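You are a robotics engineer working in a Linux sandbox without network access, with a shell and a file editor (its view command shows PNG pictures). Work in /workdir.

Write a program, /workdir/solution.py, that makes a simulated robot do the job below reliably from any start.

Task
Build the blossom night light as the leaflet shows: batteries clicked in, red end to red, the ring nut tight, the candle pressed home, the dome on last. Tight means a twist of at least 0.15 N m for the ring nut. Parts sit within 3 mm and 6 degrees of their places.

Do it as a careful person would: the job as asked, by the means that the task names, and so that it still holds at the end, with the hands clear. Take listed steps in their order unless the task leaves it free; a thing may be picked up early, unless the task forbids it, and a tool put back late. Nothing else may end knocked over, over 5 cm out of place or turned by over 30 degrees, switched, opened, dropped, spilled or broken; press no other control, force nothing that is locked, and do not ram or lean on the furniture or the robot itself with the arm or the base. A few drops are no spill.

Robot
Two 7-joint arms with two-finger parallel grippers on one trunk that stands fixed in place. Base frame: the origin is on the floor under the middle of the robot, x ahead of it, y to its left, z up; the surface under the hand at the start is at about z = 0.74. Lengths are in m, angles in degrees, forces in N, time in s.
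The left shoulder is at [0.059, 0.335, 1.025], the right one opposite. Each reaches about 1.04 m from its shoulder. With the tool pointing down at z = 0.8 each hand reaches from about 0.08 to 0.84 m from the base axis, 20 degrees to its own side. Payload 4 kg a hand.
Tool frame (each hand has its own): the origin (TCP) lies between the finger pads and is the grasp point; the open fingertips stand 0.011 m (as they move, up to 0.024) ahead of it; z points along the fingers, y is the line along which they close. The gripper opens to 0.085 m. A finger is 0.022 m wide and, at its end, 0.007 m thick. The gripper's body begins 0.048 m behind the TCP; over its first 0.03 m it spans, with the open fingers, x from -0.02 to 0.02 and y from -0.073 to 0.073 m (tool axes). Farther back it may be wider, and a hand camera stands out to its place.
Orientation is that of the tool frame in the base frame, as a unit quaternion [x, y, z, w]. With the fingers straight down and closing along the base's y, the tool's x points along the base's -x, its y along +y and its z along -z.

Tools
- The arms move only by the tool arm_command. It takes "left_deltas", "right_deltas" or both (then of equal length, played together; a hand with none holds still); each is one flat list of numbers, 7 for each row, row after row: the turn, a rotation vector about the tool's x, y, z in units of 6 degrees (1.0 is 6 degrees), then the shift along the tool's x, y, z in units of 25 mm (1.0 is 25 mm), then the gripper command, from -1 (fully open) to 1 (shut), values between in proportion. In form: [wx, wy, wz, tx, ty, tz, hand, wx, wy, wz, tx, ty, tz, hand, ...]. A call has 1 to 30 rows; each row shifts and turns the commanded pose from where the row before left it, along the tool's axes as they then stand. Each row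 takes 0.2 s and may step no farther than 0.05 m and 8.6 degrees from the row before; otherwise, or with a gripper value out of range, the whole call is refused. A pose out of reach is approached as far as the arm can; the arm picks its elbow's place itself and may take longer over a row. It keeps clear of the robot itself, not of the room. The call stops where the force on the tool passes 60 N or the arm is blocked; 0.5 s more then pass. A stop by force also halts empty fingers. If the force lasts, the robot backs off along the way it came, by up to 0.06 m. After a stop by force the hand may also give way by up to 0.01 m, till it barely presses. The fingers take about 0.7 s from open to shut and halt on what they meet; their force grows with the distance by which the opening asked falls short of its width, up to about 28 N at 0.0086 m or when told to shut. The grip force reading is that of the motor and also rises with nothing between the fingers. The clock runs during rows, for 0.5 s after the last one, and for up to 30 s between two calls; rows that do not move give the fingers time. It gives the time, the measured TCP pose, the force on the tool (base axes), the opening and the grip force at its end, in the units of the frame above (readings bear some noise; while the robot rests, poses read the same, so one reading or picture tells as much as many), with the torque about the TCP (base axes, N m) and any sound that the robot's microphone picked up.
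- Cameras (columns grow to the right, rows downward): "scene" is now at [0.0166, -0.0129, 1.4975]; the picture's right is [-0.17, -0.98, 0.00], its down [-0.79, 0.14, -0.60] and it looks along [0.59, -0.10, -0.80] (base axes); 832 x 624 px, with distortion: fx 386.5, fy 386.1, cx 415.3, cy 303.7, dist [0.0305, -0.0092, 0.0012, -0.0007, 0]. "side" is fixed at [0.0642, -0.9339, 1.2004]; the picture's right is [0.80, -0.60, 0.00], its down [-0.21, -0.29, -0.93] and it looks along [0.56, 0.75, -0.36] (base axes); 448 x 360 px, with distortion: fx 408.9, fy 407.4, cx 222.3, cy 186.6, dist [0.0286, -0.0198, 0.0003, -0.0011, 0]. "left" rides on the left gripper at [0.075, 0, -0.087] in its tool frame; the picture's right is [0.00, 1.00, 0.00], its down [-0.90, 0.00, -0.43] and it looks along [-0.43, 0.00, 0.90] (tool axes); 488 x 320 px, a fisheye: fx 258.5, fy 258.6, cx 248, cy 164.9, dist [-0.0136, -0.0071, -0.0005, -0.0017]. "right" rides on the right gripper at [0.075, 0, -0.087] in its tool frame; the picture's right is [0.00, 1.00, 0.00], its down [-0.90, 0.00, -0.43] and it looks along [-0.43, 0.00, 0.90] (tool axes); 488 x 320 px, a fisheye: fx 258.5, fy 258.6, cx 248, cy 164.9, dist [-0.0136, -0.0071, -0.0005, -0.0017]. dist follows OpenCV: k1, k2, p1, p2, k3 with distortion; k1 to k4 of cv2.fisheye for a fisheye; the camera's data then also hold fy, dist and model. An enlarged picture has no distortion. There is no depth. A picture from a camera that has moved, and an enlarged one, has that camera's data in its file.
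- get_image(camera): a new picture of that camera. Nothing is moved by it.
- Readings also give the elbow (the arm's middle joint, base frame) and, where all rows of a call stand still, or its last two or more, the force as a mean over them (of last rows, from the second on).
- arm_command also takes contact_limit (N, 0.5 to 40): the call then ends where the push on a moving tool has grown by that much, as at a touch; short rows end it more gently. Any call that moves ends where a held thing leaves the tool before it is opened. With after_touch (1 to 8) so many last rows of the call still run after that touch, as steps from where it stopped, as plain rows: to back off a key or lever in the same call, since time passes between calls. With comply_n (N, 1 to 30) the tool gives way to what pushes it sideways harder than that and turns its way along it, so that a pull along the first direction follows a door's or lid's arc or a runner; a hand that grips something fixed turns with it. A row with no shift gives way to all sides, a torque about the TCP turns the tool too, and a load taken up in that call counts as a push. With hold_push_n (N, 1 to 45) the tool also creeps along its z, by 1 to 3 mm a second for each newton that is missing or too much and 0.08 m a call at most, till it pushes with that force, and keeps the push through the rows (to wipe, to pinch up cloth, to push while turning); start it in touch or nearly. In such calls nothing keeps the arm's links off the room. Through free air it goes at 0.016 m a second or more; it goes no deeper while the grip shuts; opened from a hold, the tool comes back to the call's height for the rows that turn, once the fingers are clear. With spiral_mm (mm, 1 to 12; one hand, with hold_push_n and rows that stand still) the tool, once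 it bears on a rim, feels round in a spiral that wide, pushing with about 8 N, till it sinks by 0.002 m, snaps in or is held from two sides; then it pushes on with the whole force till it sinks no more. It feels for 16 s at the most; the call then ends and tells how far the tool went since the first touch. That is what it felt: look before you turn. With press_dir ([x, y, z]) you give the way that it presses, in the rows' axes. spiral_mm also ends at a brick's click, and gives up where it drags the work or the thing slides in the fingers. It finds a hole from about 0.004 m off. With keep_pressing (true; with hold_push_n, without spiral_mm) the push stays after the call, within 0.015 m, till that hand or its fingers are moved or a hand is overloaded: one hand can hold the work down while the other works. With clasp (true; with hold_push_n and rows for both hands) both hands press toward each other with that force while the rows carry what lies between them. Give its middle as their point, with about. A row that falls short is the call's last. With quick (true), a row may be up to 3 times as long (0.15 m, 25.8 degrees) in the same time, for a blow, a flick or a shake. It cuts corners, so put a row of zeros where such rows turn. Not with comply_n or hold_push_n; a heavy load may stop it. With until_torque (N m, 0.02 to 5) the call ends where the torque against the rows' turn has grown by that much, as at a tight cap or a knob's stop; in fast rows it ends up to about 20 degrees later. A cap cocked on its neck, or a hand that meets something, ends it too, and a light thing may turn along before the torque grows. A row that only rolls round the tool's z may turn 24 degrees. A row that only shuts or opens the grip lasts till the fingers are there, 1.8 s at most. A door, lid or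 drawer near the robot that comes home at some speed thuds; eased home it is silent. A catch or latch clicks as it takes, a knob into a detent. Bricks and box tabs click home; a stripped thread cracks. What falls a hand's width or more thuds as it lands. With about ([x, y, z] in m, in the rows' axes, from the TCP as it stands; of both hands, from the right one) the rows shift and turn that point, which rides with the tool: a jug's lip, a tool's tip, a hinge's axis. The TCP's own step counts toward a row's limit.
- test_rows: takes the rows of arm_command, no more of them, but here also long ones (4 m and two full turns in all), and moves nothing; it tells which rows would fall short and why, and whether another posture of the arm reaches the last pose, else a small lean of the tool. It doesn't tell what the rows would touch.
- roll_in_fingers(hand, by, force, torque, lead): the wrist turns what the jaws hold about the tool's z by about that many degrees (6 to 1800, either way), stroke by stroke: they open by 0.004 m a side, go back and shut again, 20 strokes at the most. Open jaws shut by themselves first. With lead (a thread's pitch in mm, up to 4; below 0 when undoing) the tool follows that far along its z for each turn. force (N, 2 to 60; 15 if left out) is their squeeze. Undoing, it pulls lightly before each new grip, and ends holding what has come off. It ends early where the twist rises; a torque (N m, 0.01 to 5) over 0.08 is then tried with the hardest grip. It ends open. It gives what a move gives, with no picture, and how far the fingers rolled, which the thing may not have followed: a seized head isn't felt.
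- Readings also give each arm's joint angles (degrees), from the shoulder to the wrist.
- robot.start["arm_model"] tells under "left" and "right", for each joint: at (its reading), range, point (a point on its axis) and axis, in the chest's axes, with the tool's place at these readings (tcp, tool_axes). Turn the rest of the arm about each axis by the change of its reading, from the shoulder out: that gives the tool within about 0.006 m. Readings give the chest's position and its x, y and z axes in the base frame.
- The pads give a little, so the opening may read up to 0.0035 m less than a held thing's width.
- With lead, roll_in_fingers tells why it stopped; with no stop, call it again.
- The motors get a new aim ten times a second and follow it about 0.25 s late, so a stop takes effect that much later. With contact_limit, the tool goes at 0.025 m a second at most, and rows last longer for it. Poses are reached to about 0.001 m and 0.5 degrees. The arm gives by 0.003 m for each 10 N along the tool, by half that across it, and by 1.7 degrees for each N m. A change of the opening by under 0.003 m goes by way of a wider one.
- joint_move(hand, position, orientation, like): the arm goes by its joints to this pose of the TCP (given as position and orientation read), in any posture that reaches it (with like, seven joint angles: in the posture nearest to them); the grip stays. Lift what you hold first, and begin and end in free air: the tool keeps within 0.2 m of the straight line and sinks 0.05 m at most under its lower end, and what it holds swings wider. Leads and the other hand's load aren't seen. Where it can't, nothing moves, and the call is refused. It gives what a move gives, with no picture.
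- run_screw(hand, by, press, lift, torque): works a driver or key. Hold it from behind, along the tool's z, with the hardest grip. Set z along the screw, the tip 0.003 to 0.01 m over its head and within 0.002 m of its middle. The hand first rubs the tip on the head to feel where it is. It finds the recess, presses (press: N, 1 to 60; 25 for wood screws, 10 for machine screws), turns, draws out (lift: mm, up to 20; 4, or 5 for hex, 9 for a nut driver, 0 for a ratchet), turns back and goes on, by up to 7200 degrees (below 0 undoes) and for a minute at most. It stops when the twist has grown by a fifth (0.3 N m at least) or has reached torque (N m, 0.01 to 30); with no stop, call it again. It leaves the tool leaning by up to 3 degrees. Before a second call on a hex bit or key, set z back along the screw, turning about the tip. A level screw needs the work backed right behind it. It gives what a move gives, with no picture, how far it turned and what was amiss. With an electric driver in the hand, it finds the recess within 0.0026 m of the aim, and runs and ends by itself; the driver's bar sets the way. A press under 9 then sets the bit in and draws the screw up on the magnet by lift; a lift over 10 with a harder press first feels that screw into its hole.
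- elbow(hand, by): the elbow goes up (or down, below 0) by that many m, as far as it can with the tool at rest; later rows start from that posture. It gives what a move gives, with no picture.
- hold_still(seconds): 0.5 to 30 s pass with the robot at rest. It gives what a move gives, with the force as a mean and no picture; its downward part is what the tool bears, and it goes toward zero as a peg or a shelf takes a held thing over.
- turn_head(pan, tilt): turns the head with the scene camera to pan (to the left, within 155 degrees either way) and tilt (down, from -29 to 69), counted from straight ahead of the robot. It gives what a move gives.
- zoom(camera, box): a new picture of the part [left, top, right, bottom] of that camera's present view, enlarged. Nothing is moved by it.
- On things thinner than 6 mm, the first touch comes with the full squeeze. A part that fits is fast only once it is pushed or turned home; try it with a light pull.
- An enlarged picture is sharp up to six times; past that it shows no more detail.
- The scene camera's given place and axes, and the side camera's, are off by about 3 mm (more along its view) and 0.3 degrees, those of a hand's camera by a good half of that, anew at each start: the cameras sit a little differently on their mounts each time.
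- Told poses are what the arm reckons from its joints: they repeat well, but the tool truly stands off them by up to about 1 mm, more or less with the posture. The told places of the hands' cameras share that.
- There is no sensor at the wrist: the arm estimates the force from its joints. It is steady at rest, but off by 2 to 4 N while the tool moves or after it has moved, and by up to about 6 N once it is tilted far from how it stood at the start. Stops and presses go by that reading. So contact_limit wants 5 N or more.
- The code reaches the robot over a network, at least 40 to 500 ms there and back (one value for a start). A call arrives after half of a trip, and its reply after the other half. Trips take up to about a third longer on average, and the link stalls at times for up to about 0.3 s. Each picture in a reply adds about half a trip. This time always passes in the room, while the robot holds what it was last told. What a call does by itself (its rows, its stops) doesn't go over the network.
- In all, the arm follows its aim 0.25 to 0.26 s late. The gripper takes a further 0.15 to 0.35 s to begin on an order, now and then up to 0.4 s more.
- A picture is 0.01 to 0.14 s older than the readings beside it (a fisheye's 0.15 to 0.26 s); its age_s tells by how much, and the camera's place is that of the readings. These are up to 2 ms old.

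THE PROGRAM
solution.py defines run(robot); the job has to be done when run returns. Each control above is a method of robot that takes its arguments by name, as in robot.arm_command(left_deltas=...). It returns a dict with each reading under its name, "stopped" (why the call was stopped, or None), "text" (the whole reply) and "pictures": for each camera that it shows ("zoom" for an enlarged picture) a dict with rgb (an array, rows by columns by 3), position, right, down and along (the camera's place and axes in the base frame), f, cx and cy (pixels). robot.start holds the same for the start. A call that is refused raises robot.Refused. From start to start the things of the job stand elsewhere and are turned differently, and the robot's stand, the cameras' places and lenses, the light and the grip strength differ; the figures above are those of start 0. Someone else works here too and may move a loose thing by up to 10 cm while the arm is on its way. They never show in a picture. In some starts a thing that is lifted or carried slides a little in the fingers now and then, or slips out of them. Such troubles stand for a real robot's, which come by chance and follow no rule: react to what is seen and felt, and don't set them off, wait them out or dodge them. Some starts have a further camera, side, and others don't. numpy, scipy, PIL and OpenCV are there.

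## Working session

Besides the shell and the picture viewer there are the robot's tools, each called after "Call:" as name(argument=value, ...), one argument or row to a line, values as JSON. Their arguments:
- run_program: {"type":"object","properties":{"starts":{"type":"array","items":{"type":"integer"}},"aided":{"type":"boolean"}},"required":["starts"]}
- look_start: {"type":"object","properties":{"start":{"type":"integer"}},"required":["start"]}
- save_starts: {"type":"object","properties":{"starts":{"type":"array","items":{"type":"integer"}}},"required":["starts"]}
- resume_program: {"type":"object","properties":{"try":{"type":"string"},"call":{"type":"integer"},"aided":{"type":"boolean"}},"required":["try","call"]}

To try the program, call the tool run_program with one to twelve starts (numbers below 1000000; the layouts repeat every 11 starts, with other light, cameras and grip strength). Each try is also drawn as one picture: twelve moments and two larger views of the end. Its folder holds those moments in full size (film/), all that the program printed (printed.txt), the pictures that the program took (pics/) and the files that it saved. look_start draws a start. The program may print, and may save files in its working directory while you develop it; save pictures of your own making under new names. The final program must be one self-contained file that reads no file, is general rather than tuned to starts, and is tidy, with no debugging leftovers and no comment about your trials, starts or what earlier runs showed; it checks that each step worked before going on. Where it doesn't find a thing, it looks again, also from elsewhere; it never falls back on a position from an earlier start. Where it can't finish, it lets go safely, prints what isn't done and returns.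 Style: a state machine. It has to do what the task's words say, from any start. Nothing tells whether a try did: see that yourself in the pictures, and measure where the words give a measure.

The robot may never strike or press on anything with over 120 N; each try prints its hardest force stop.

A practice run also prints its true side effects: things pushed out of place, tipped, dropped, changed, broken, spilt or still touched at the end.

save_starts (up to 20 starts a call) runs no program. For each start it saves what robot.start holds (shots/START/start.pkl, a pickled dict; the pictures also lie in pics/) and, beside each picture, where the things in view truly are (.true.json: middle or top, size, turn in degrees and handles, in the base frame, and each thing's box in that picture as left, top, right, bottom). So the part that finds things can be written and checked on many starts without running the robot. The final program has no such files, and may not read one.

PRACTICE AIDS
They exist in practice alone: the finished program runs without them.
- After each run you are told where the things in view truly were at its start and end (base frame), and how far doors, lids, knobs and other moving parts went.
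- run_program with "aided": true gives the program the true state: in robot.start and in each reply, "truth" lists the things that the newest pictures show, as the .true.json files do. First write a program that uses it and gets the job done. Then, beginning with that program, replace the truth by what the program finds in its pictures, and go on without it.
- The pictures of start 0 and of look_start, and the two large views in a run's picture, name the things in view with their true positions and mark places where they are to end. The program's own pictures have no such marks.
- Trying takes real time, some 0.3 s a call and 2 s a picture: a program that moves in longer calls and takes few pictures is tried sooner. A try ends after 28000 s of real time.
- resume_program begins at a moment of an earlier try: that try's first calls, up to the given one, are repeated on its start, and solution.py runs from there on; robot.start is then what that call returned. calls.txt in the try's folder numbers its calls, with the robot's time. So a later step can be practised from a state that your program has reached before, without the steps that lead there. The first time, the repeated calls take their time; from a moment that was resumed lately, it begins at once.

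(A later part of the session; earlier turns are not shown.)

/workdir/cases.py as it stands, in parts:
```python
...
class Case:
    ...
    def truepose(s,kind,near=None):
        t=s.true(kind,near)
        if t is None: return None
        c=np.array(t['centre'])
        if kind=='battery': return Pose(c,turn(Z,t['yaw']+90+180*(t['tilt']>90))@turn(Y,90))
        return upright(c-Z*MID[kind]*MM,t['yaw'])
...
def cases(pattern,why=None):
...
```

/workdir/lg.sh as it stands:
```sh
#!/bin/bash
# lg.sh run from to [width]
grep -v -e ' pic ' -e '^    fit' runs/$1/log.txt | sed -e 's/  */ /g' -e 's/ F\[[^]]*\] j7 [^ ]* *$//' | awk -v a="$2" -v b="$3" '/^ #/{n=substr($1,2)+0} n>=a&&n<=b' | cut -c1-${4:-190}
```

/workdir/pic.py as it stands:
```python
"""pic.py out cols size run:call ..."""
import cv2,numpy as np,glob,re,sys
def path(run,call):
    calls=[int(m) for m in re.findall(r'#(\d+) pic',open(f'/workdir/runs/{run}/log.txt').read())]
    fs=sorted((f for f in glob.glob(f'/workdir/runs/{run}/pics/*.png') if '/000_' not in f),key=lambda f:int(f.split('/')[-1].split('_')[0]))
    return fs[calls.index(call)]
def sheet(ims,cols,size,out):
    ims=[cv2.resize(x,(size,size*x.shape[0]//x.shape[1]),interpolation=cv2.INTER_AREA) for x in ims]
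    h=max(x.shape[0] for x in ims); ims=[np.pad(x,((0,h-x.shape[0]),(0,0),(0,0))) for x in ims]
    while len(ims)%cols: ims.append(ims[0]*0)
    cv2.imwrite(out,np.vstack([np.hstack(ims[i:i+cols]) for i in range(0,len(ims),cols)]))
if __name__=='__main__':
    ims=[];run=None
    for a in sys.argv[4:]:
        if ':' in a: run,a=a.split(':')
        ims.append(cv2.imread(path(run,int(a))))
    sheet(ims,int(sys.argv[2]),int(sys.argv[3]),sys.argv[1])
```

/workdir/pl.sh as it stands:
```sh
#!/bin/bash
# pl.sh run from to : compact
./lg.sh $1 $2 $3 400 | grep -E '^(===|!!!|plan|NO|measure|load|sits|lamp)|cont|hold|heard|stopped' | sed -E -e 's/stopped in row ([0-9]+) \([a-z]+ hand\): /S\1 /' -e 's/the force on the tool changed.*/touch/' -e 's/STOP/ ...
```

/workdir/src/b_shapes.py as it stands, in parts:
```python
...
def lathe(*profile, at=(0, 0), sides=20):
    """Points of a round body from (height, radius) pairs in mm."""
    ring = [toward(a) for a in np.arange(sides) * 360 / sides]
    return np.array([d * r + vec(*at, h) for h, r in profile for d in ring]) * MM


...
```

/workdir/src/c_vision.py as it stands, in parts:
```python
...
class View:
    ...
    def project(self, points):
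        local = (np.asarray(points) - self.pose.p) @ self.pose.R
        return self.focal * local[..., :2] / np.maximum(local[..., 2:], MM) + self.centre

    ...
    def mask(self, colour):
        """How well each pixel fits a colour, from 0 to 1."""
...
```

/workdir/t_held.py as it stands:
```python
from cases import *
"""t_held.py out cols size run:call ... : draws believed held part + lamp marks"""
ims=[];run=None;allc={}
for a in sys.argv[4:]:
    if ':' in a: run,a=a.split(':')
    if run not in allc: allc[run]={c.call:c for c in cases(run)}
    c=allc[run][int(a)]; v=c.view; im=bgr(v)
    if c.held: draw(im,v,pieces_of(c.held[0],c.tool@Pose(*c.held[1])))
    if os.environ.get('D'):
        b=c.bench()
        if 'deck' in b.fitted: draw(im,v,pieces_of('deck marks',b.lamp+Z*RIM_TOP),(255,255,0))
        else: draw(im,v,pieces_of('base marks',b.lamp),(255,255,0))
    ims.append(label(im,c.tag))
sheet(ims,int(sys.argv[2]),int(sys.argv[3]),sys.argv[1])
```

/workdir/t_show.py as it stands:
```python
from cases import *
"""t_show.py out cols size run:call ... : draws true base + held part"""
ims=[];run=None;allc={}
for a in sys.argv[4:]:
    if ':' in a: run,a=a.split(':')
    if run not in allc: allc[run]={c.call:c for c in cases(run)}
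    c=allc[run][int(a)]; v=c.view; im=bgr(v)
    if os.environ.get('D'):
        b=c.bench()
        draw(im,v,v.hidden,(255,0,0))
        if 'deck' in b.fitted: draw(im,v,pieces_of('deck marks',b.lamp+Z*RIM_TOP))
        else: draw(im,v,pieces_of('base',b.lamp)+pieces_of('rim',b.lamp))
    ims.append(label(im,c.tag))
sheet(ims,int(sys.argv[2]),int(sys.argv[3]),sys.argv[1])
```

View /workdir/v/a.png

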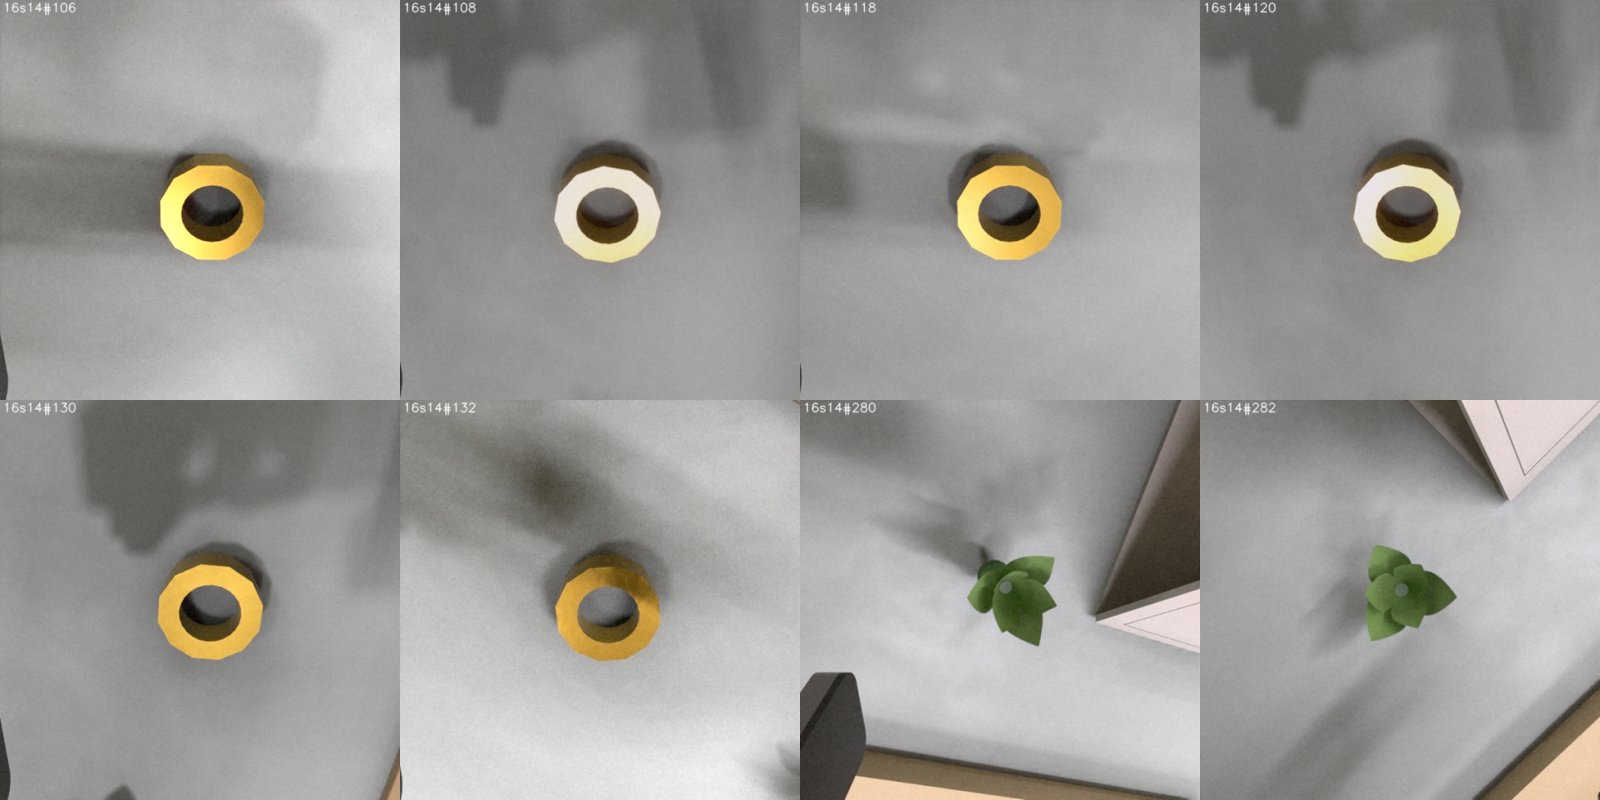

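```bash
cd /workdir; sed -n '595,613p' runs/016_start14/log.txt | grep leaf | cut -c1-120; ./pl.sh 016_start12 297 500 175 | grep -v '^lamp'
```

```text
survey 4s boards {'rack': ('[693.1 29.2 740.0]', 88.8), 'rest': ('[565.1 45.5 740.0]', 90.0), 'leaflet': ('[820.5 -196.6
   leaf [746.5 239.8 762.0] y51.4 t0.0 h0 ERR [-1.5 -0.2 0.0] true y59 t0 s0.81 
   leaf [791.7 79.2 748.4] y-136.7 t74.6 h147 ERR [-0.3 -0.8 -0.6] true y-81 t74 s0.81 
measure 0s yellow [438.7 366.8 765.5] y-0.0 t0.4 h0 ERR [0.7 -0.2 -0.5] true y118 t0
plan yellow [439 367 740] t0 left c3.7 w40 take f-15 l8 -> lamp ('pick', 7) f-83 l8 1s
 #303 465s l2 [440.8 366.4 804.8] f-15 l8 op54.5 F[-1 0 -1] cont8 
load yellow t0.5 t0 in [3.2 0.1 39.7] [-7.9 -0.6] TRUEin [2.5 0.2 39.3]
load yellow t1.0 t0 in [3.1 -0.1 40.8] [-6.7 -0.6] TRUEin [3.0 -0.1 39.8]
 #310 475s l2 [541.3 -67.7 849.4] f-83 l7 op40.5 F[-0 -0 1] cont10 
 #311 478s l11 [541.7 -67.8 843.3] f-83 l7 op40.5 F[-0 0 -1] cont5 S8 touch
 #313 479s l1 [540.5 -70.4 849.7] f-83 l7 op40.5 F[-0 -1 -1] cont10 
 #314 481s l11 [542.0 -70.0 845.1] f-83 l7 op40.5 F[-0 -1 0] cont5 S8 touch
 #316 483s l1 [541.6 -66.1 850.4] f-83 l7 op40.5 F[-0 0 0] cont10 
 #317 486s l11 [541.0 -66.5 835.4] f-83 l7 op40.5 F[0 -0 4] cont5 
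load yellow t0.3 t1 in [2.8 0.1 40.1] [-6.1 -1.0] TRUEin [2.9 0.4 39.3]
sits True yellow [540.7 -64.8 795.5] y-68.8 t0.0 h0 ERR [-0.3 0.2 -0.5] true y50 t0
=== fit_blossom at 489s call 321
plan yellow [625 399 740] t0 left c3.7 w40 take f-45 l8 -> lamp ('pick', 5) f-82 l8 1s
measure 0s yellow [627.0 399.3 765.5] y-0.0 t1.1 h74 ERR [0.0 -0.7 -0.5] true y102 t0
plan yellow [627 399 740] t1 left c3.7 w40 take f-45 l8 -> lamp ('pick', 5) f-83 l8 1s
 #327 500s l2 [625.1 400.7 805.5] f-45 l8 op54.1 F[-2 -0 0] cont8 
load yellow t0.8 t0 in [-3.3 -0.0 40.2] [7.4 -0.5] TRUEin [-3.7 -0.8 39.7]
 #331 507s l19 [624.3 178.7 920.0] f-65 l8 op0.0 F[-3 -4 -1] S12 the held thing left the tool; the commanded pose is now the measured one
!!! Hitch('the yellow left the fingers')
=== recover at 507s call 331
=== fit_blossom at 513s call 339
plan pink [825 225 740] t0 left c4.3 w40 take f-15 l16 -> lamp ('pick', 4) f52 l16 0s
measure 0s pink [826.7 226.1 765.5] y-0.0 t1.7 h-91 ERR [-0.3 0.1 -0.5] true y166 t0
plan pink [827 227 740] t2 left c4.5 w40 take f-30 l16 -> lamp ('pick', 4) f52 l16 0s
 #346 531s l2 [823.2 227.7 804.3] f-30 l16 op54.5 F[-2 -1 -0] cont8 
load pink t1.3 t0 in [-7.0 -0.5 38.8] [16.4 0.9] TRUEin [-6.1 0.6 38.6]
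load pink t0.3 t6 in [-6.6 0.1 35.0] [16.5 0.7] TRUEin [-7.4 1.9 36.6]
 #353 542s l2 [608.4 -86.4 845.4] f53 l17 op40.0 F[-1 -2 1] cont10 
 #354 543s l11 [608.0 -86.3 843.2] f53 l17 op40.0 F[-1 -1 0] cont5 S6 touch
 #356 545s l1 [608.4 -85.2 845.4] f53 l17 op40.0 F[-2 -1 -1] cont10 
 #357 547s l12 [609.4 -84.9 843.2] f53 l17 op40.0 F[-2 -0 1] cont5 S5 touch
 #359 548s l1 [606.8 -87.6 845.4] f53 l17 op40.0 F[-1 0 -0] cont10 
 #360 550s l11 [606.7 -87.3 843.1] f53 l17 op40.0 F[-2 -0 1] cont5 S6 touch
 #362 551s l1 [606.5 -85.5 845.9] f53 l16 op40.0 F[-2 -0 -0] cont10 
 #363 553s l12 [606.4 -85.5 843.0] f53 l17 op40.0 F[-2 -0 1] cont5 S6 touch
 #365 555s l1 [609.0 -86.7 844.3] f53 l17 op40.0 F[-1 -0 -0] cont10 
 #366 556s l11 [609.8 -87.0 843.3] f53 l17 op40.0 F[-2 -0 1] cont5 S5 touch
 #368 558s l1 [610.2 -82.9 845.1] f53 l16 op40.0 F[-0 0 0] cont10 
 #369 560s l11 [610.1 -82.7 843.2] f53 l17 op40.0 F[-0 0 1] cont5 S5 touch
 #371 561s l1 [605.7 -88.9 845.0] f53 l17 op40.0 F[-0 -0 -0] cont10 
 #372 563s l11 [605.7 -89.3 843.1] f53 l17 op40.0 F[0 -1 0] cont5 S6 touch
load pink t3.0 t6 in [-6.0 0.8 35.3] [14.3 -1.0] TRUEin [-7.2 1.9 36.8]
 #378 569s l2 [608.9 -84.8 845.5] f53 l14 op40.0 F[-1 -2 -0] cont10 
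 #379 571s l11 [608.8 -85.0 843.4] f52 l15 op40.0 F[-2 -1 1] cont5 S5 touch
 #381 572s l1 [610.2 -83.4 844.8] f52 l15 op40.0 F[-2 -1 0] cont10 
 #382 574s l11 [609.8 -83.3 843.3] f52 l14 op40.0 F[-2 -0 0] cont5 S5 touch
 #384 576s l1 [607.1 -85.8 844.2] f52 l14 op40.0 F[-2 0 -1] cont10 
 #385 577s l11 [607.1 -86.0 843.3] f52 l14 op40.0 F[-1 0 -0] cont5 S6 touch
 #387 579s l1 [606.9 -83.5 844.8] f52 l14 op40.0 F[-2 -0 -0] cont10 
 #388 580s l11 [606.8 -83.7 843.3] f52 l14 op40.0 F[-2 0 1] cont5 S5 touch
 #390 582s l1 [610.1 -85.8 845.4] f52 l15 op40.0 F[-1 0 1] cont10 
 #391 584s l11 [610.3 -85.6 843.3] f52 l14 op40.0 F[-1 0 -0] cont5 S6 touch
 #393 585s l1 [611.5 -81.6 844.9] f52 l14 op40.0 F[-0 -0 -0] cont10 
 #394 587s l11 [611.1 -81.9 843.3] f52 l14 op40.0 F[-0 0 1] cont5 S5 touch
 #396 589s l1 [606.1 -88.1 845.0] f52 l14 op40.0 F[-0 1 0] cont10 
 #397 590s l11 [605.8 -87.8 843.3] f52 l14 op40.0 F[-1 1 1] cont5 S5 touch
load pink t1.3 t4 in [-6.0 1.2 36.4] [13.9 -2.2] TRUEin [-6.5 1.6 37.4]
 #403 596s l2 [610.8 -85.7 845.9] f53 l14 op40.0 F[-1 -2 -0] cont10 
 #404 598s l11 [610.4 -86.0 843.2] f53 l14 op40.0 F[-1 -1 2] cont5 S6 touch
 #406 600s l1 [612.6 -85.3 845.8] f52 l14 op40.0 F[-1 -1 -0] cont10 
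 #407 601s l11 [612.2 -85.6 843.2] f52 l14 op40.0 F[-1 -1 1] cont5 S6 touch
 #409 603s l1 [609.3 -88.1 846.8] f53 l14 op40.0 F[-0 -1 -0] cont10 
 #410 605s l12 [608.9 -87.3 843.3] f53 l14 op40.0 F[-0 -0 -0] cont5 S7 touch
 #412 606s l1 [609.1 -85.4 845.6] f52 l14 op40.0 F[-1 0 -0] cont10 
 #413 608s l11 [609.3 -85.5 843.2] f52 l14 op40.0 F[-1 0 1] cont5 S5 touch
 #415 610s l1 [611.6 -86.4 845.3] f53 l14 op40.0 F[-1 0 0] cont10 
 #416 612s l11 [611.5 -87.5 843.3] f53 l14 op40.0 F[-1 0 1] cont5 S6 touch
 #418 613s l1 [613.6 -83.1 846.3] f52 l14 op40.0 F[-1 -1 -0] cont10 
 #419 615s l11 [613.2 -82.8 843.3] f52 l14 op40.0 F[-2 -1 1] cont5 S5 touch
 #421 616s l1 [608.0 -89.6 845.5] f53 l14 op39.6 F[-0 0 -1] cont10 
 #422 618s l11 [607.9 -89.9 843.3] f52 l15 op39.6 F[-1 -0 0] cont5 S6 touch
!!! Hitch('the pink pick does not find its hole')
=== recover at 620s call 424
=== fit_blossom at 630s call 433
load pink t0.9 t5 in [-6.2 1.3 35.4] [14.8 -2.3] TRUEin [-6.6 2.8 36.8]
 #437 643s l2 [609.8 -86.4 845.6] f52 l15 op39.1 F[-1 -0 1] cont10 
 #438 645s l11 [610.1 -86.4 842.6] f52 l15 op39.1 F[-1 -1 2] cont5 S6 touch
 #440 646s l1 [611.4 -84.3 845.7] f52 l15 op39.1 F[-2 -1 0] cont10 
 #441 648s l11 [611.2 -84.4 842.7] f52 l15 op39.1 F[-1 0 1] cont5 S6 touch
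 #443 650s l1 [608.5 -87.8 844.8] f52 l15 op39.1 F[-1 -1 0] cont10 
 #444 651s l11 [609.0 -87.4 842.7] f52 l15 op39.1 F[-0 -1 1] cont5 S6 touch
 #446 653s l1 [607.5 -85.0 846.1] f52 l15 op39.1 F[0 -0 0] cont10 
 #447 655s l12 [608.8 -84.4 842.5] f52 l15 op39.1 F[0 0 1] cont5 S6 touch
 #449 656s l1 [611.8 -87.1 844.9] f52 l15 op39.1 F[0 -0 1] cont10 
 #450 658s l11 [611.6 -87.2 842.7] f52 l15 op39.1 F[0 -0 1] cont5 S6 touch
 #452 660s l1 [611.5 -82.7 845.9] f52 l15 op39.1 F[0 -2 0] cont10 
 #453 661s l12 [612.6 -82.6 842.7] f52 l15 op39.1 F[-1 -1 1] cont5 S6 touch
 #455 663s l1 [607.4 -89.8 845.3] f53 l15 op39.1 F[-0 -1 0] cont10 
 #456 665s l11 [607.1 -89.4 842.9] f53 l15 op39.1 F[-1 -1 1] cont5 S6 touch
load pink t0.4 t4 in [-6.0 1.7 35.6] [14.2 -2.8] TRUEin [-7.1 2.7 36.5]
 #462 670s l2 [608.2 -86.7 846.2] f52 l15 op39.1 F[-1 -0 0] cont10 
 #463 672s l12 [608.9 -85.9 842.9] f52 l14 op39.1 F[-1 -1 1] cont5 S6 touch
 #465 673s l1 [610.3 -84.1 846.1] f51 l15 op39.1 F[-1 -0 -0] cont10 
 #466 675s l12 [609.8 -83.7 842.5] f51 l15 op39.1 F[-1 0 0] cont5 S7 touch
 #468 677s l1 [606.8 -87.8 845.3] f52 l15 op39.1 F[-2 -1 -1] cont10 
 #469 679s l11 [607.4 -87.4 842.9] f52 l14 op39.1 F[-2 -1 -0] cont5 S6 touch
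 #471 680s l1 [606.9 -84.4 846.0] f51 l15 op39.1 F[-1 -2 -1] cont10 
 #472 683s l11 [607.4 -83.8 833.2] f52 l15 op39.1 F[-2 -0 1] cont5 S11 touch
load pink t1.5 t4 in [-6.5 2.2 36.0] [15.4 -4.0] TRUEin [-6.5 2.8 36.6]
sits True pink [610.0 -82.2 795.5] y81.3 t0.0 h0 ERR [-1.0 -0.2 -0.5] true y-131 t0
=== fit_blossom at 686s call 476
plan yellow [641 165 761] t70 left c0.6 w40 take f7 l0 -> room f180 l0 7s
measure 0s yellow [664.5 168.2 769.4] y6.5 t70.0 h7 ERR [-0.5 0.2 0.4] true y-37 t70
plan yellow [641 165 761] t70 left c0.9 w40 take f7 l0 -> room f180 l0 7s
 #482 710s l2 [685.5 170.3 788.4] f7 l0 op54.1 F[-3 -1 1] cont8 
load yellow t69.7 t70 in [-22.7 0.1 19.1] [53.7 -0.1] TRUEin [-22.9 -0.0 18.4]
load yellow t69.9 t70 in [-22.8 -0.1 18.8] [53.6 -0.1] TRUEin [-22.3 0.3 18.6]
 #488 721s l2 [399.1 -79.8 778.0] f180 l1 op40.7 F[-2 -2 -0] cont10 
 #489 723s l3 [399.4 -80.0 769.5] f180 l1 op40.7 F[-2 -1 0] cont6 
plan yellow [446 -80 742] t70 left c20.1 w40 take f-29 l57 -> lamp ('pick', 5) f105 l14 1s
measure 0s yellow [420.1 -80.3 751.4] y179.3 t70.0 h179 ERR [-1.9 -1.3 0.4] true y135 t70
plan yellow [444 -81 743] t70 left c19.9 w40 take f-30 l57 -> lamp ('pick', 5) f105 l14 1s
 #497 737s l2 [382.7 -82.0 771.1] f-29 l56 op48.1 F[-1 -1 -0] cont8 
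!!! Hitch('the fingers did not close on the yellow')
=== finish at 738s call 498
```

```bash
cd /workdir; grep -n ' pic ' runs/016_start12/log.txt | awk -F'#' '{print $2}' | awk '$1>300 && $1<500 {printf "%s ",$1}'; D=1 python3 t_held.py v/a.png 4 440 016_start12:305 309 348 352 377 402 436 461
```

```text
301 305 308 309 318 321 323 325 329 334 335 336 337 338 339 342 344 348 351 352 376 377 401 402 428 429 430 431 432 433 435 436 460 461 473 476 478 480 484 487 493 495 
```

View /workdir/v/a.png

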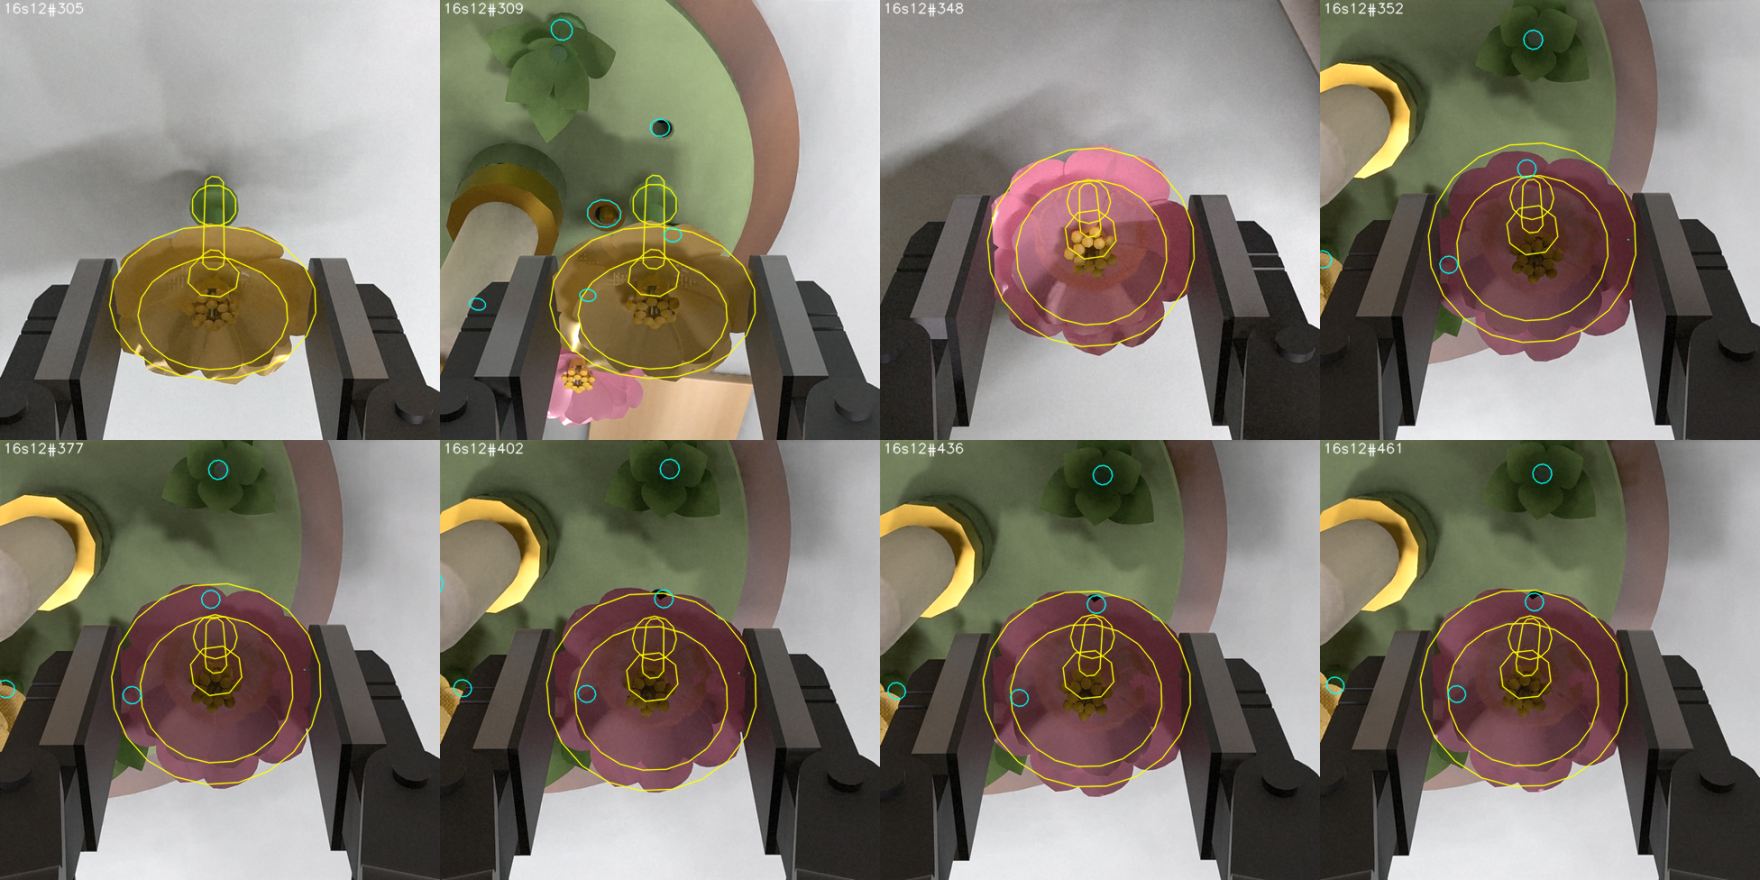

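```bash
cd /workdir; tail -18 runs/016_start12/log.txt | cut -c1-170; ls runs/016_start12/film; python3 t_show.py v/a.png 4 400 016_start12:484 487 493 495; python3 - <<'E'
import cv2,glob,numpy as np
f=sorted(glob.glob('/workdir/runs/016_start12/film/*'))
a=cv2.imread('/workdir/v/a.png'); b=cv2.imread(f[-1]); print(f[-1],b.shape)
b=cv2.resize(b,(a.shape[1]//2,int(b.shape[0]*a.shape[1]/2/b.shape[1]))); c=cv2.resize(cv2.imread(f[-2]),b.shape[1::-1])
cv2.imwrite('/workdir/v/a.png',np.vstack([a,np.hstack([b,c])]))
E
```

```text
  #490 724s l1 [399.3 -80.1 769.5] f180 l0 op48.1 F[-2 -1 -0] j7 86/108  
  #491 725s l5 [399.7 -79.8 819.3] f180 l0 op48.1 F[-2 -2 0] j7 89/110  
plan yellow [446 -80 742] t70 left c20.1 w40 take f-29 l57 -> lamp ('pick', 5) f105 l14 1s
  #492 731s l16 [363.8 -84.3 819.8] f-85 l57 op85.1 F[-0 -1 2] j7 -64/-68  
  #493 pic left
  #494 733s l4 [364.7 -84.0 820.8] f-29 l57 op85.1 F[-1 -1 0] j7 -133/-138  
  #495 pic left
    fit yellow 0.90
    fit yellow 0.92
measure 0s yellow [420.1 -80.3 751.4] y179.3 t70.0 h179 ERR [-1.9 -1.3 0.4] true y135 t70
plan yellow [444 -81 743] t70 left c19.9 w40 take f-30 l57 -> lamp ('pick', 5) f105 l14 1s
  #496 735s l3 [381.2 -92.1 805.5] f-30 l57 op48.1 F[-1 -1 0] j7 -133/-137  
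  #497 737s l2 [382.7 -82.0 771.1] f-29 l56 op48.1 F[-1 -1 -0] j7 -140/-142 cont8 
  #498 738s l1 [382.8 -81.6 771.2] f-29 l56 op0.0 F[-1 -1 -0] j7 -140/-142  
!!! Hitch('the fingers did not close on the yellow')
=== finish at 738s call 498
  #499 740s l5 [382.8 -81.8 831.2] f-29 l56 op0.0 F[-0 -0 1] j7 -132/-136  
  #500 746s l25 [271.1 601.5 1049.1] f40 l0 op0.0 F[-2 -0 -0] j7 -46/-5  
00_0s.png
01_30s.png
02_68s.png
03_107s.png
04_136s.png
05_169s.png
06_220s.png
07_276s.png
08_349s.png
09_483s.png
10_599s.png
11_746s.png
/workdir/runs/016_start12/film/11_746s.png (400, 640, 3)
```

View /workdir/v/a.png

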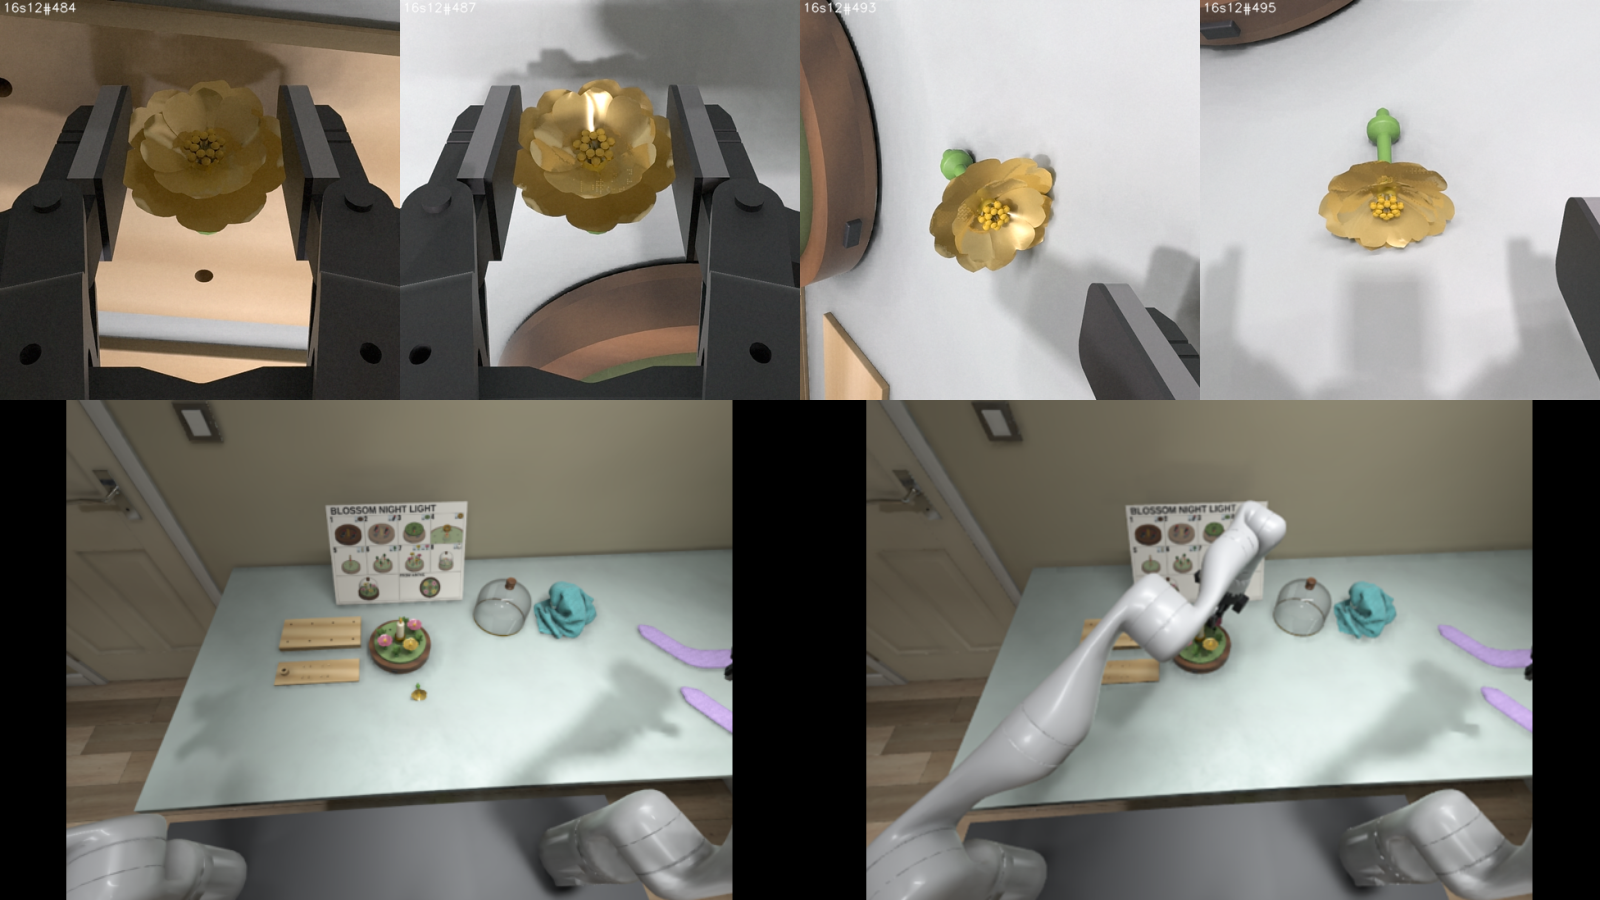

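```bash
cd /workdir; ./lg.sh 016_start12 67 120 400 | sed -E -e 's/stopped in row ([0-9]+) \([a-z]+ hand\): /S\1 /' -e 's/the force on the tool changed.*/touch/' -e 's/^lamp [0-9]s base \[[^]]*\] (y[^ ]*) t0.0 h0 (ERR[^]]*\]) true (y[^ ]*) t0.*/lamp \1 \2 \3/' | cut -c1-150; echo ...; ./lg.sh 016_start12 168 204 400 | sed -E -e 's/stopped in row ([0-9]+) \([a-z]+ hand\): /S\1 /' -e 's/the force on the tool changed.*/touch/' -e 's/^lamp [0-9]s base \[[^]]*\] (y[^ ]*) t0.0 h0 (ERR[^]]*\]) true (y[^ ]*) t0.*/lamp \1 \2 \3/' | cut -c1-150
```

```text
 #68 126s r12 [470.6 -294.6 834.6] f100 l0 op85.1
 #70 128s r4 [470.6 -294.2 835.8] f30 l0 op85.1
measure 1s deck [470.7 -293.9 751.0] y162.7 t0.0 h0 ERR [0.7 -0.9 0.0] true y163 t0
plan deck [471 -294 740] t0 right c0.5 w32 take f30 l0 -> lamp f139 l0 0s
 #72 130s r4 [469.7 -293.0 810.5] f30 l0 op46.5
 #73 132s r2 [471.0 -293.7 776.0] f30 l0 op46.5 F[1 2 -1] j7 -15/-10 cont8 
 #74 134s r1 [471.0 -293.5 775.5] f30 l0 op31.3
load True deck [470.6 -294.2 751.0] y163.1 t0.3 h121 ERR [0.6 -0.2 0.0] true y163 t0 in [-0.7 0.3 24.5] [0.0 0.0] TRUEin [-1.1 -0.2 24.5]
 #76 136s r5 [471.6 -294.2 821.3] f30 l0 op31.3
glance 1s base [583.3 -43.9 772.0] y-87.8 t0.0 h0 ERR [0.3 0.1 0.0] true y-88 t0
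 #78 140s r15 [582.7 -43.2 854.8] f139 l0 op31.3
lamp y-87.8 ERR [1.0 -0.1 0.0] y-88
load True deck [582.8 -44.0 829.0] y-87.6 t0.7 h45 ERR [-0.2 0.0 -1.0] true y-88 t0 in [-0.5 -0.5 25.8] [-0.2 0.7] TRUEin [-0.7 -0.4 24.8]
 #81 142s r1 [582.9 -43.7 846.6] f139 l1 op31.3 F[2 1 -3] j7 77/96 cont10 
 #82 144s r11 [583.4 -43.7 840.1] f139 l1 op31.3 F[3 4 -2] j7 77/96 cont6 S4 touch
 #83 150s r2 [583.2 -39.6 805.6] f139 l0 op31.3 F[1 3 -1] j7 76/95 hold10 spir4 S2 it sank and bears again, or is held from two sides; the commanded p
 #84 152s r1 [583.2 -39.6 805.5] f139 l0 op38.4
 #85 153s r6 [582.5 -39.0 886.0] f139 l0 op38.4
lamp y-87.9 ERR [-0.7 0.5 0.0] y-87
=== fit_nut at 153s call 86
plan nut [517 174 746] t0 left c2.2 w32 take f0 l0 -> lamp f0 l0 0s
 #87 161s r25 [270.1 -599.6 1049.6] f-40 l0 op38.4
 #88 166s l22 [517.2 173.3 832.1] f-70 l0 op85.1
 #90 168s l4 [516.9 173.9 833.1] f-0 l0 op85.1
measure 0s nut [514.5 173.5 751.5] y0.0 t0.0 h0 ERR [-0.5 0.5 0.5] true y-29 t0
plan nut [514 174 746] t0 left c2.5 w32 take f0 l0 -> lamp f0 l0 0s
 #92 170s l4 [514.3 173.3 807.4] f-0 l0 op45.3
 #93 171s l2 [514.3 174.3 771.9] f-0 l0 op45.3 F[-1 1 1] j7 7/-45 cont8 
 #94 173s l1 [514.3 173.8 772.1] f0 l0 op32.0
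load True nut [514.3 173.7 751.5] y0.0 t0.3 h90 ERR [-0.7 0.7 0.5] true y-29 t0 in [0.0 0.0 20.6] [0.0 0.0] TRUEin [0.7 0.7 21.1]
 #96 174s l5 [514.4 172.7 817.7] f-0 l0 op32.0
 #97 177s l10 [583.7 -39.5 861.5] f-0 l0 op32.0
lamp y-87.7 ERR [1.9 1.1 0.0] y-87
load True nut [583.8 -39.5 840.6] y0.0 t0.2 h-96 ERR [-0.2 0.5 -0.4] true y-29 t0 in [-0.0 0.1 20.9] [0.3 -0.0] TRUEin [0.2 0.6 20.5]
 #100 179s l2 [585.8 -40.1 835.8] f-0 l0 op32.0 F[-2 -1 1] j7 -21/-47 cont10 
 #101 181s l4 [585.7 -40.1 830.4] f0 l0 op32.0 F[-2 -1 0] j7 -20/-47 cont6 S4 touch
 #102 186s l2 [580.0 -39.2 822.6] f0 l0 op32.0 F[-1 -2 1] j7 -21/-48 hold10 spir3 S2 it sank and bears again, or is held from two sides; the commanded
 #103 187s l1 [579.9 -39.2 822.5] f0 l0 op45.5
=== tighten at 187s call 103
lamp y-87.7 ERR [0.7 -0.1 0.0] y-87
 #105 188s l1 [581.8 -39.0 823.2] f0 l0 op45.5
 #106 191s l6 [581.7 -38.6 822.5] f121 l0 op45.5
 #107 192s l1 [581.2 -39.5 823.0] f121 l0 op32.0
 #108 193s l1 [581.2 -39.5 823.0] f121 l0 op32.0
 #109 198s l14 [581.5 -39.3 821.5] f-179 l0 op32.0
lamp y-87.8 ERR [0.5 -0.2 0.0] y-87
 #111 200s l1 [581.6 -39.2 821.5] f-179 l0 op45.5
 #112 201s l1 [581.3 -39.2 820.5] f-179 l0 op45.5
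 #113 205s l12 [581.7 -38.9 820.0] f91 l0 op45.5
 #114 207s l1 [581.5 -39.0 820.0] f91 l0 op32.0
 #115 207s l1 [581.5 -39.0 820.0] f91 l0 op32.0
 #116 213s l14 [581.5 -38.9 818.7] f150 l0 op32.0
lamp y-88.0 ERR [-0.3 -0.1 0.0] y-88
 #118 214s l1 [581.3 -39.0 817.4] f150 l0 op45.5
 #119 215s l1 [581.9 -39.0 820.2] f150 l0 op45.5
 #120 220s l14 [582.1 -39.4 820.8] f91 l0 op45.5
...
 #168 258s l1 [582.7 -39.4 818.4] f-29 l0 op32.0
lamp y-88.7 ERR [0.2 0.4 0.0] y-88
 #170 260s l1 [582.7 -39.4 818.3] f-44 l0 op32.0
lamp y-88.5 ERR [0.4 0.4 0.0] y-88
 #172 261s l1 [582.7 -39.4 818.2] f-59 l0 op32.0
lamp y-88.4 ERR [0.2 0.4 0.0] y-88
 #174 262s l1 [582.8 -39.3 818.0] f-74 l0 op32.0
lamp y-88.4 ERR [0.3 -0.0 0.0] y-88
 #176 264s l1 [582.8 -39.3 817.9] f-89 l0 op32.0
lamp y-88.4 ERR [0.2 0.3 0.0] y-88
 #178 265s l1 [582.9 -39.6 817.8] f-104 l0 op32.0
lamp y-88.8 ERR [0.1 0.1 0.0] y-88
 #180 266s l1 [582.6 -40.3 817.6] f-119 l0 op30.8
lamp y-90.1 ERR [0.7 -0.9 0.0] y-90
 #182 267s l1 [583.1 -39.8 817.4] f-134 l0 op31.3
lamp y-103.2 ERR [0.5 -0.6 0.0] y-103
 #184 269s l1 [583.0 -39.8 815.6] f-134 l0 op45.3
 #185 271s l5 [583.0 -40.0 875.5] f-134 l0 op45.3
=== fit_candle at 271s call 185
plan candle [516 285 748] t0 left c0.0 w21 take f-105 l0 -> lamp f-120 l0 0s
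 #186 273s l9 [515.4 285.2 877.1] f-35 l0 op85.1
 #187 274s l1 [516.1 285.6 873.0] f-35 l0 op85.1
 #189 276s l4 [515.3 285.0 873.9] f-105 l0 op85.1
measure 0s candle [514.4 284.6 790.5] y0.0 t0.0 h0 ERR [-0.6 -0.4 -0.5] true y90 t0
plan candle [514 285 748] t0 left c0.1 w21 take f-75 l0 -> lamp f-90 l0 0s
 #191 278s l4 [514.9 284.1 850.0] f-75 l0 op34.7
 #192 280s l2 [514.2 285.2 814.1] f-75 l0 op34.7 F[-1 -1 1] j7 26/44 cont8 
 #193 281s l1 [514.1 285.1 814.1] f-75 l0 op20.7
load True candle [514.2 285.4 790.5] y0.1 t0.2 h145 ERR [0.2 0.4 -0.5] true y90 t1 in [-0.3 -0.1 23.6] [0.0 -0.0] TRUEin [-0.0 0.2 23.1]
 #195 283s l5 [514.4 285.1 859.6] f-75 l0 op20.7
 #196 286s l13 [582.7 -40.7 896.5] f-90 l0 op20.7
 #197 287s l1 [584.5 -39.2 898.4] f-90 l0 op20.7
lamp y-103.4 ERR [0.5 -0.8 0.0] y-103
load True candle [584.6 -39.0 873.1] y-14.8 t0.4 h6 ERR [-0.4 1.0 -1.9] true y76 t0 in [-0.3 -0.3 25.3] [0.2 0.0] TRUEin [0.7 -0.7 23.4]
 #200 289s l2 [584.6 -39.6 877.4] f-90 l0 op20.7 F[-1 -0 -1] j7 33/44 cont10 
 #201 291s l6 [583.7 -40.1 863.4] f-90 l0 op20.7 F[-1 -1 -0] j7 32/44 cont6 S6 touch
 #202 299s l2 [585.2 -41.0 858.7] f-90 l1 op20.7 F[-1 0 -0] j7 33/44 hold15 spir3 heard: snap
 #203 300s l1 [585.2 -41.0 858.7] f-90 l1 op27.1
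 #204 302s l6 [585.4 -40.6 929.2] f-90 l1 op27.1
=== fit_leaf at 302s call 204
plan leaf [723 -134 740] t0 right c0.1 w29 take f45 l0 -> lamp ('pick', 2) f67 l0 0s
```

```bash
cd /workdir; cat > t_x.py <<'E'
from cases import *
cs={c.call:c for c in cases('016_start14')}
for n in (106,108,120,130):
    c=cs[n]; v=c.view; P=c.truepose('nut'); v.mask('gold')
    px=v.project(P(lathe((11,13),sides=8))).astype(int)
    print(n,'median',np.median(v.masks['value']).round(2),np.percentile(v.masks['value'],90).round(2),[(int(v.masks['hue'][y,x]),round(float(v.masks['saturation'][y,x]),2),round(float(v.masks['value'][y,x]),2)) for x,y in px])
E
python3 t_x.py
```

```text
106 median 0.5 0.63 [(39, 0.73, 0.86), (38, 0.73, 0.68), (38, 0.78, 0.53), (39, 0.75, 0.64), (38, 0.74, 0.8), (40, 0.71, 1.0), (44, 0.59, 1.03), (41, 0.64, 1.03)]
108 median 0.53 0.63 [(47, 0.21, 1.0), (51, 0.35, 1.01), (51, 0.33, 1.02), (44, 0.18, 1.01), (35, 0.1, 1.02), (39, 0.13, 1.02), (41, 0.12, 1.01), (38, 0.12, 1.0)]
120 median 0.55 0.67 [(45, 0.16, 1.03), (55, 0.43, 1.03), (53, 0.49, 1.03), (53, 0.33, 1.03), (51, 0.26, 1.03), (52, 0.25, 1.03), (12, 0.05, 1.03), (20, 0.05, 1.03)]
130 median 0.52 0.62 [(39, 0.73, 0.9), (40, 0.72, 0.93), (39, 0.72, 0.95), (39, 0.73, 0.93), (40, 0.72, 0.97), (40, 0.71, 1.02), (40, 0.72, 0.98), (40, 0.72, 0.97)]
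```

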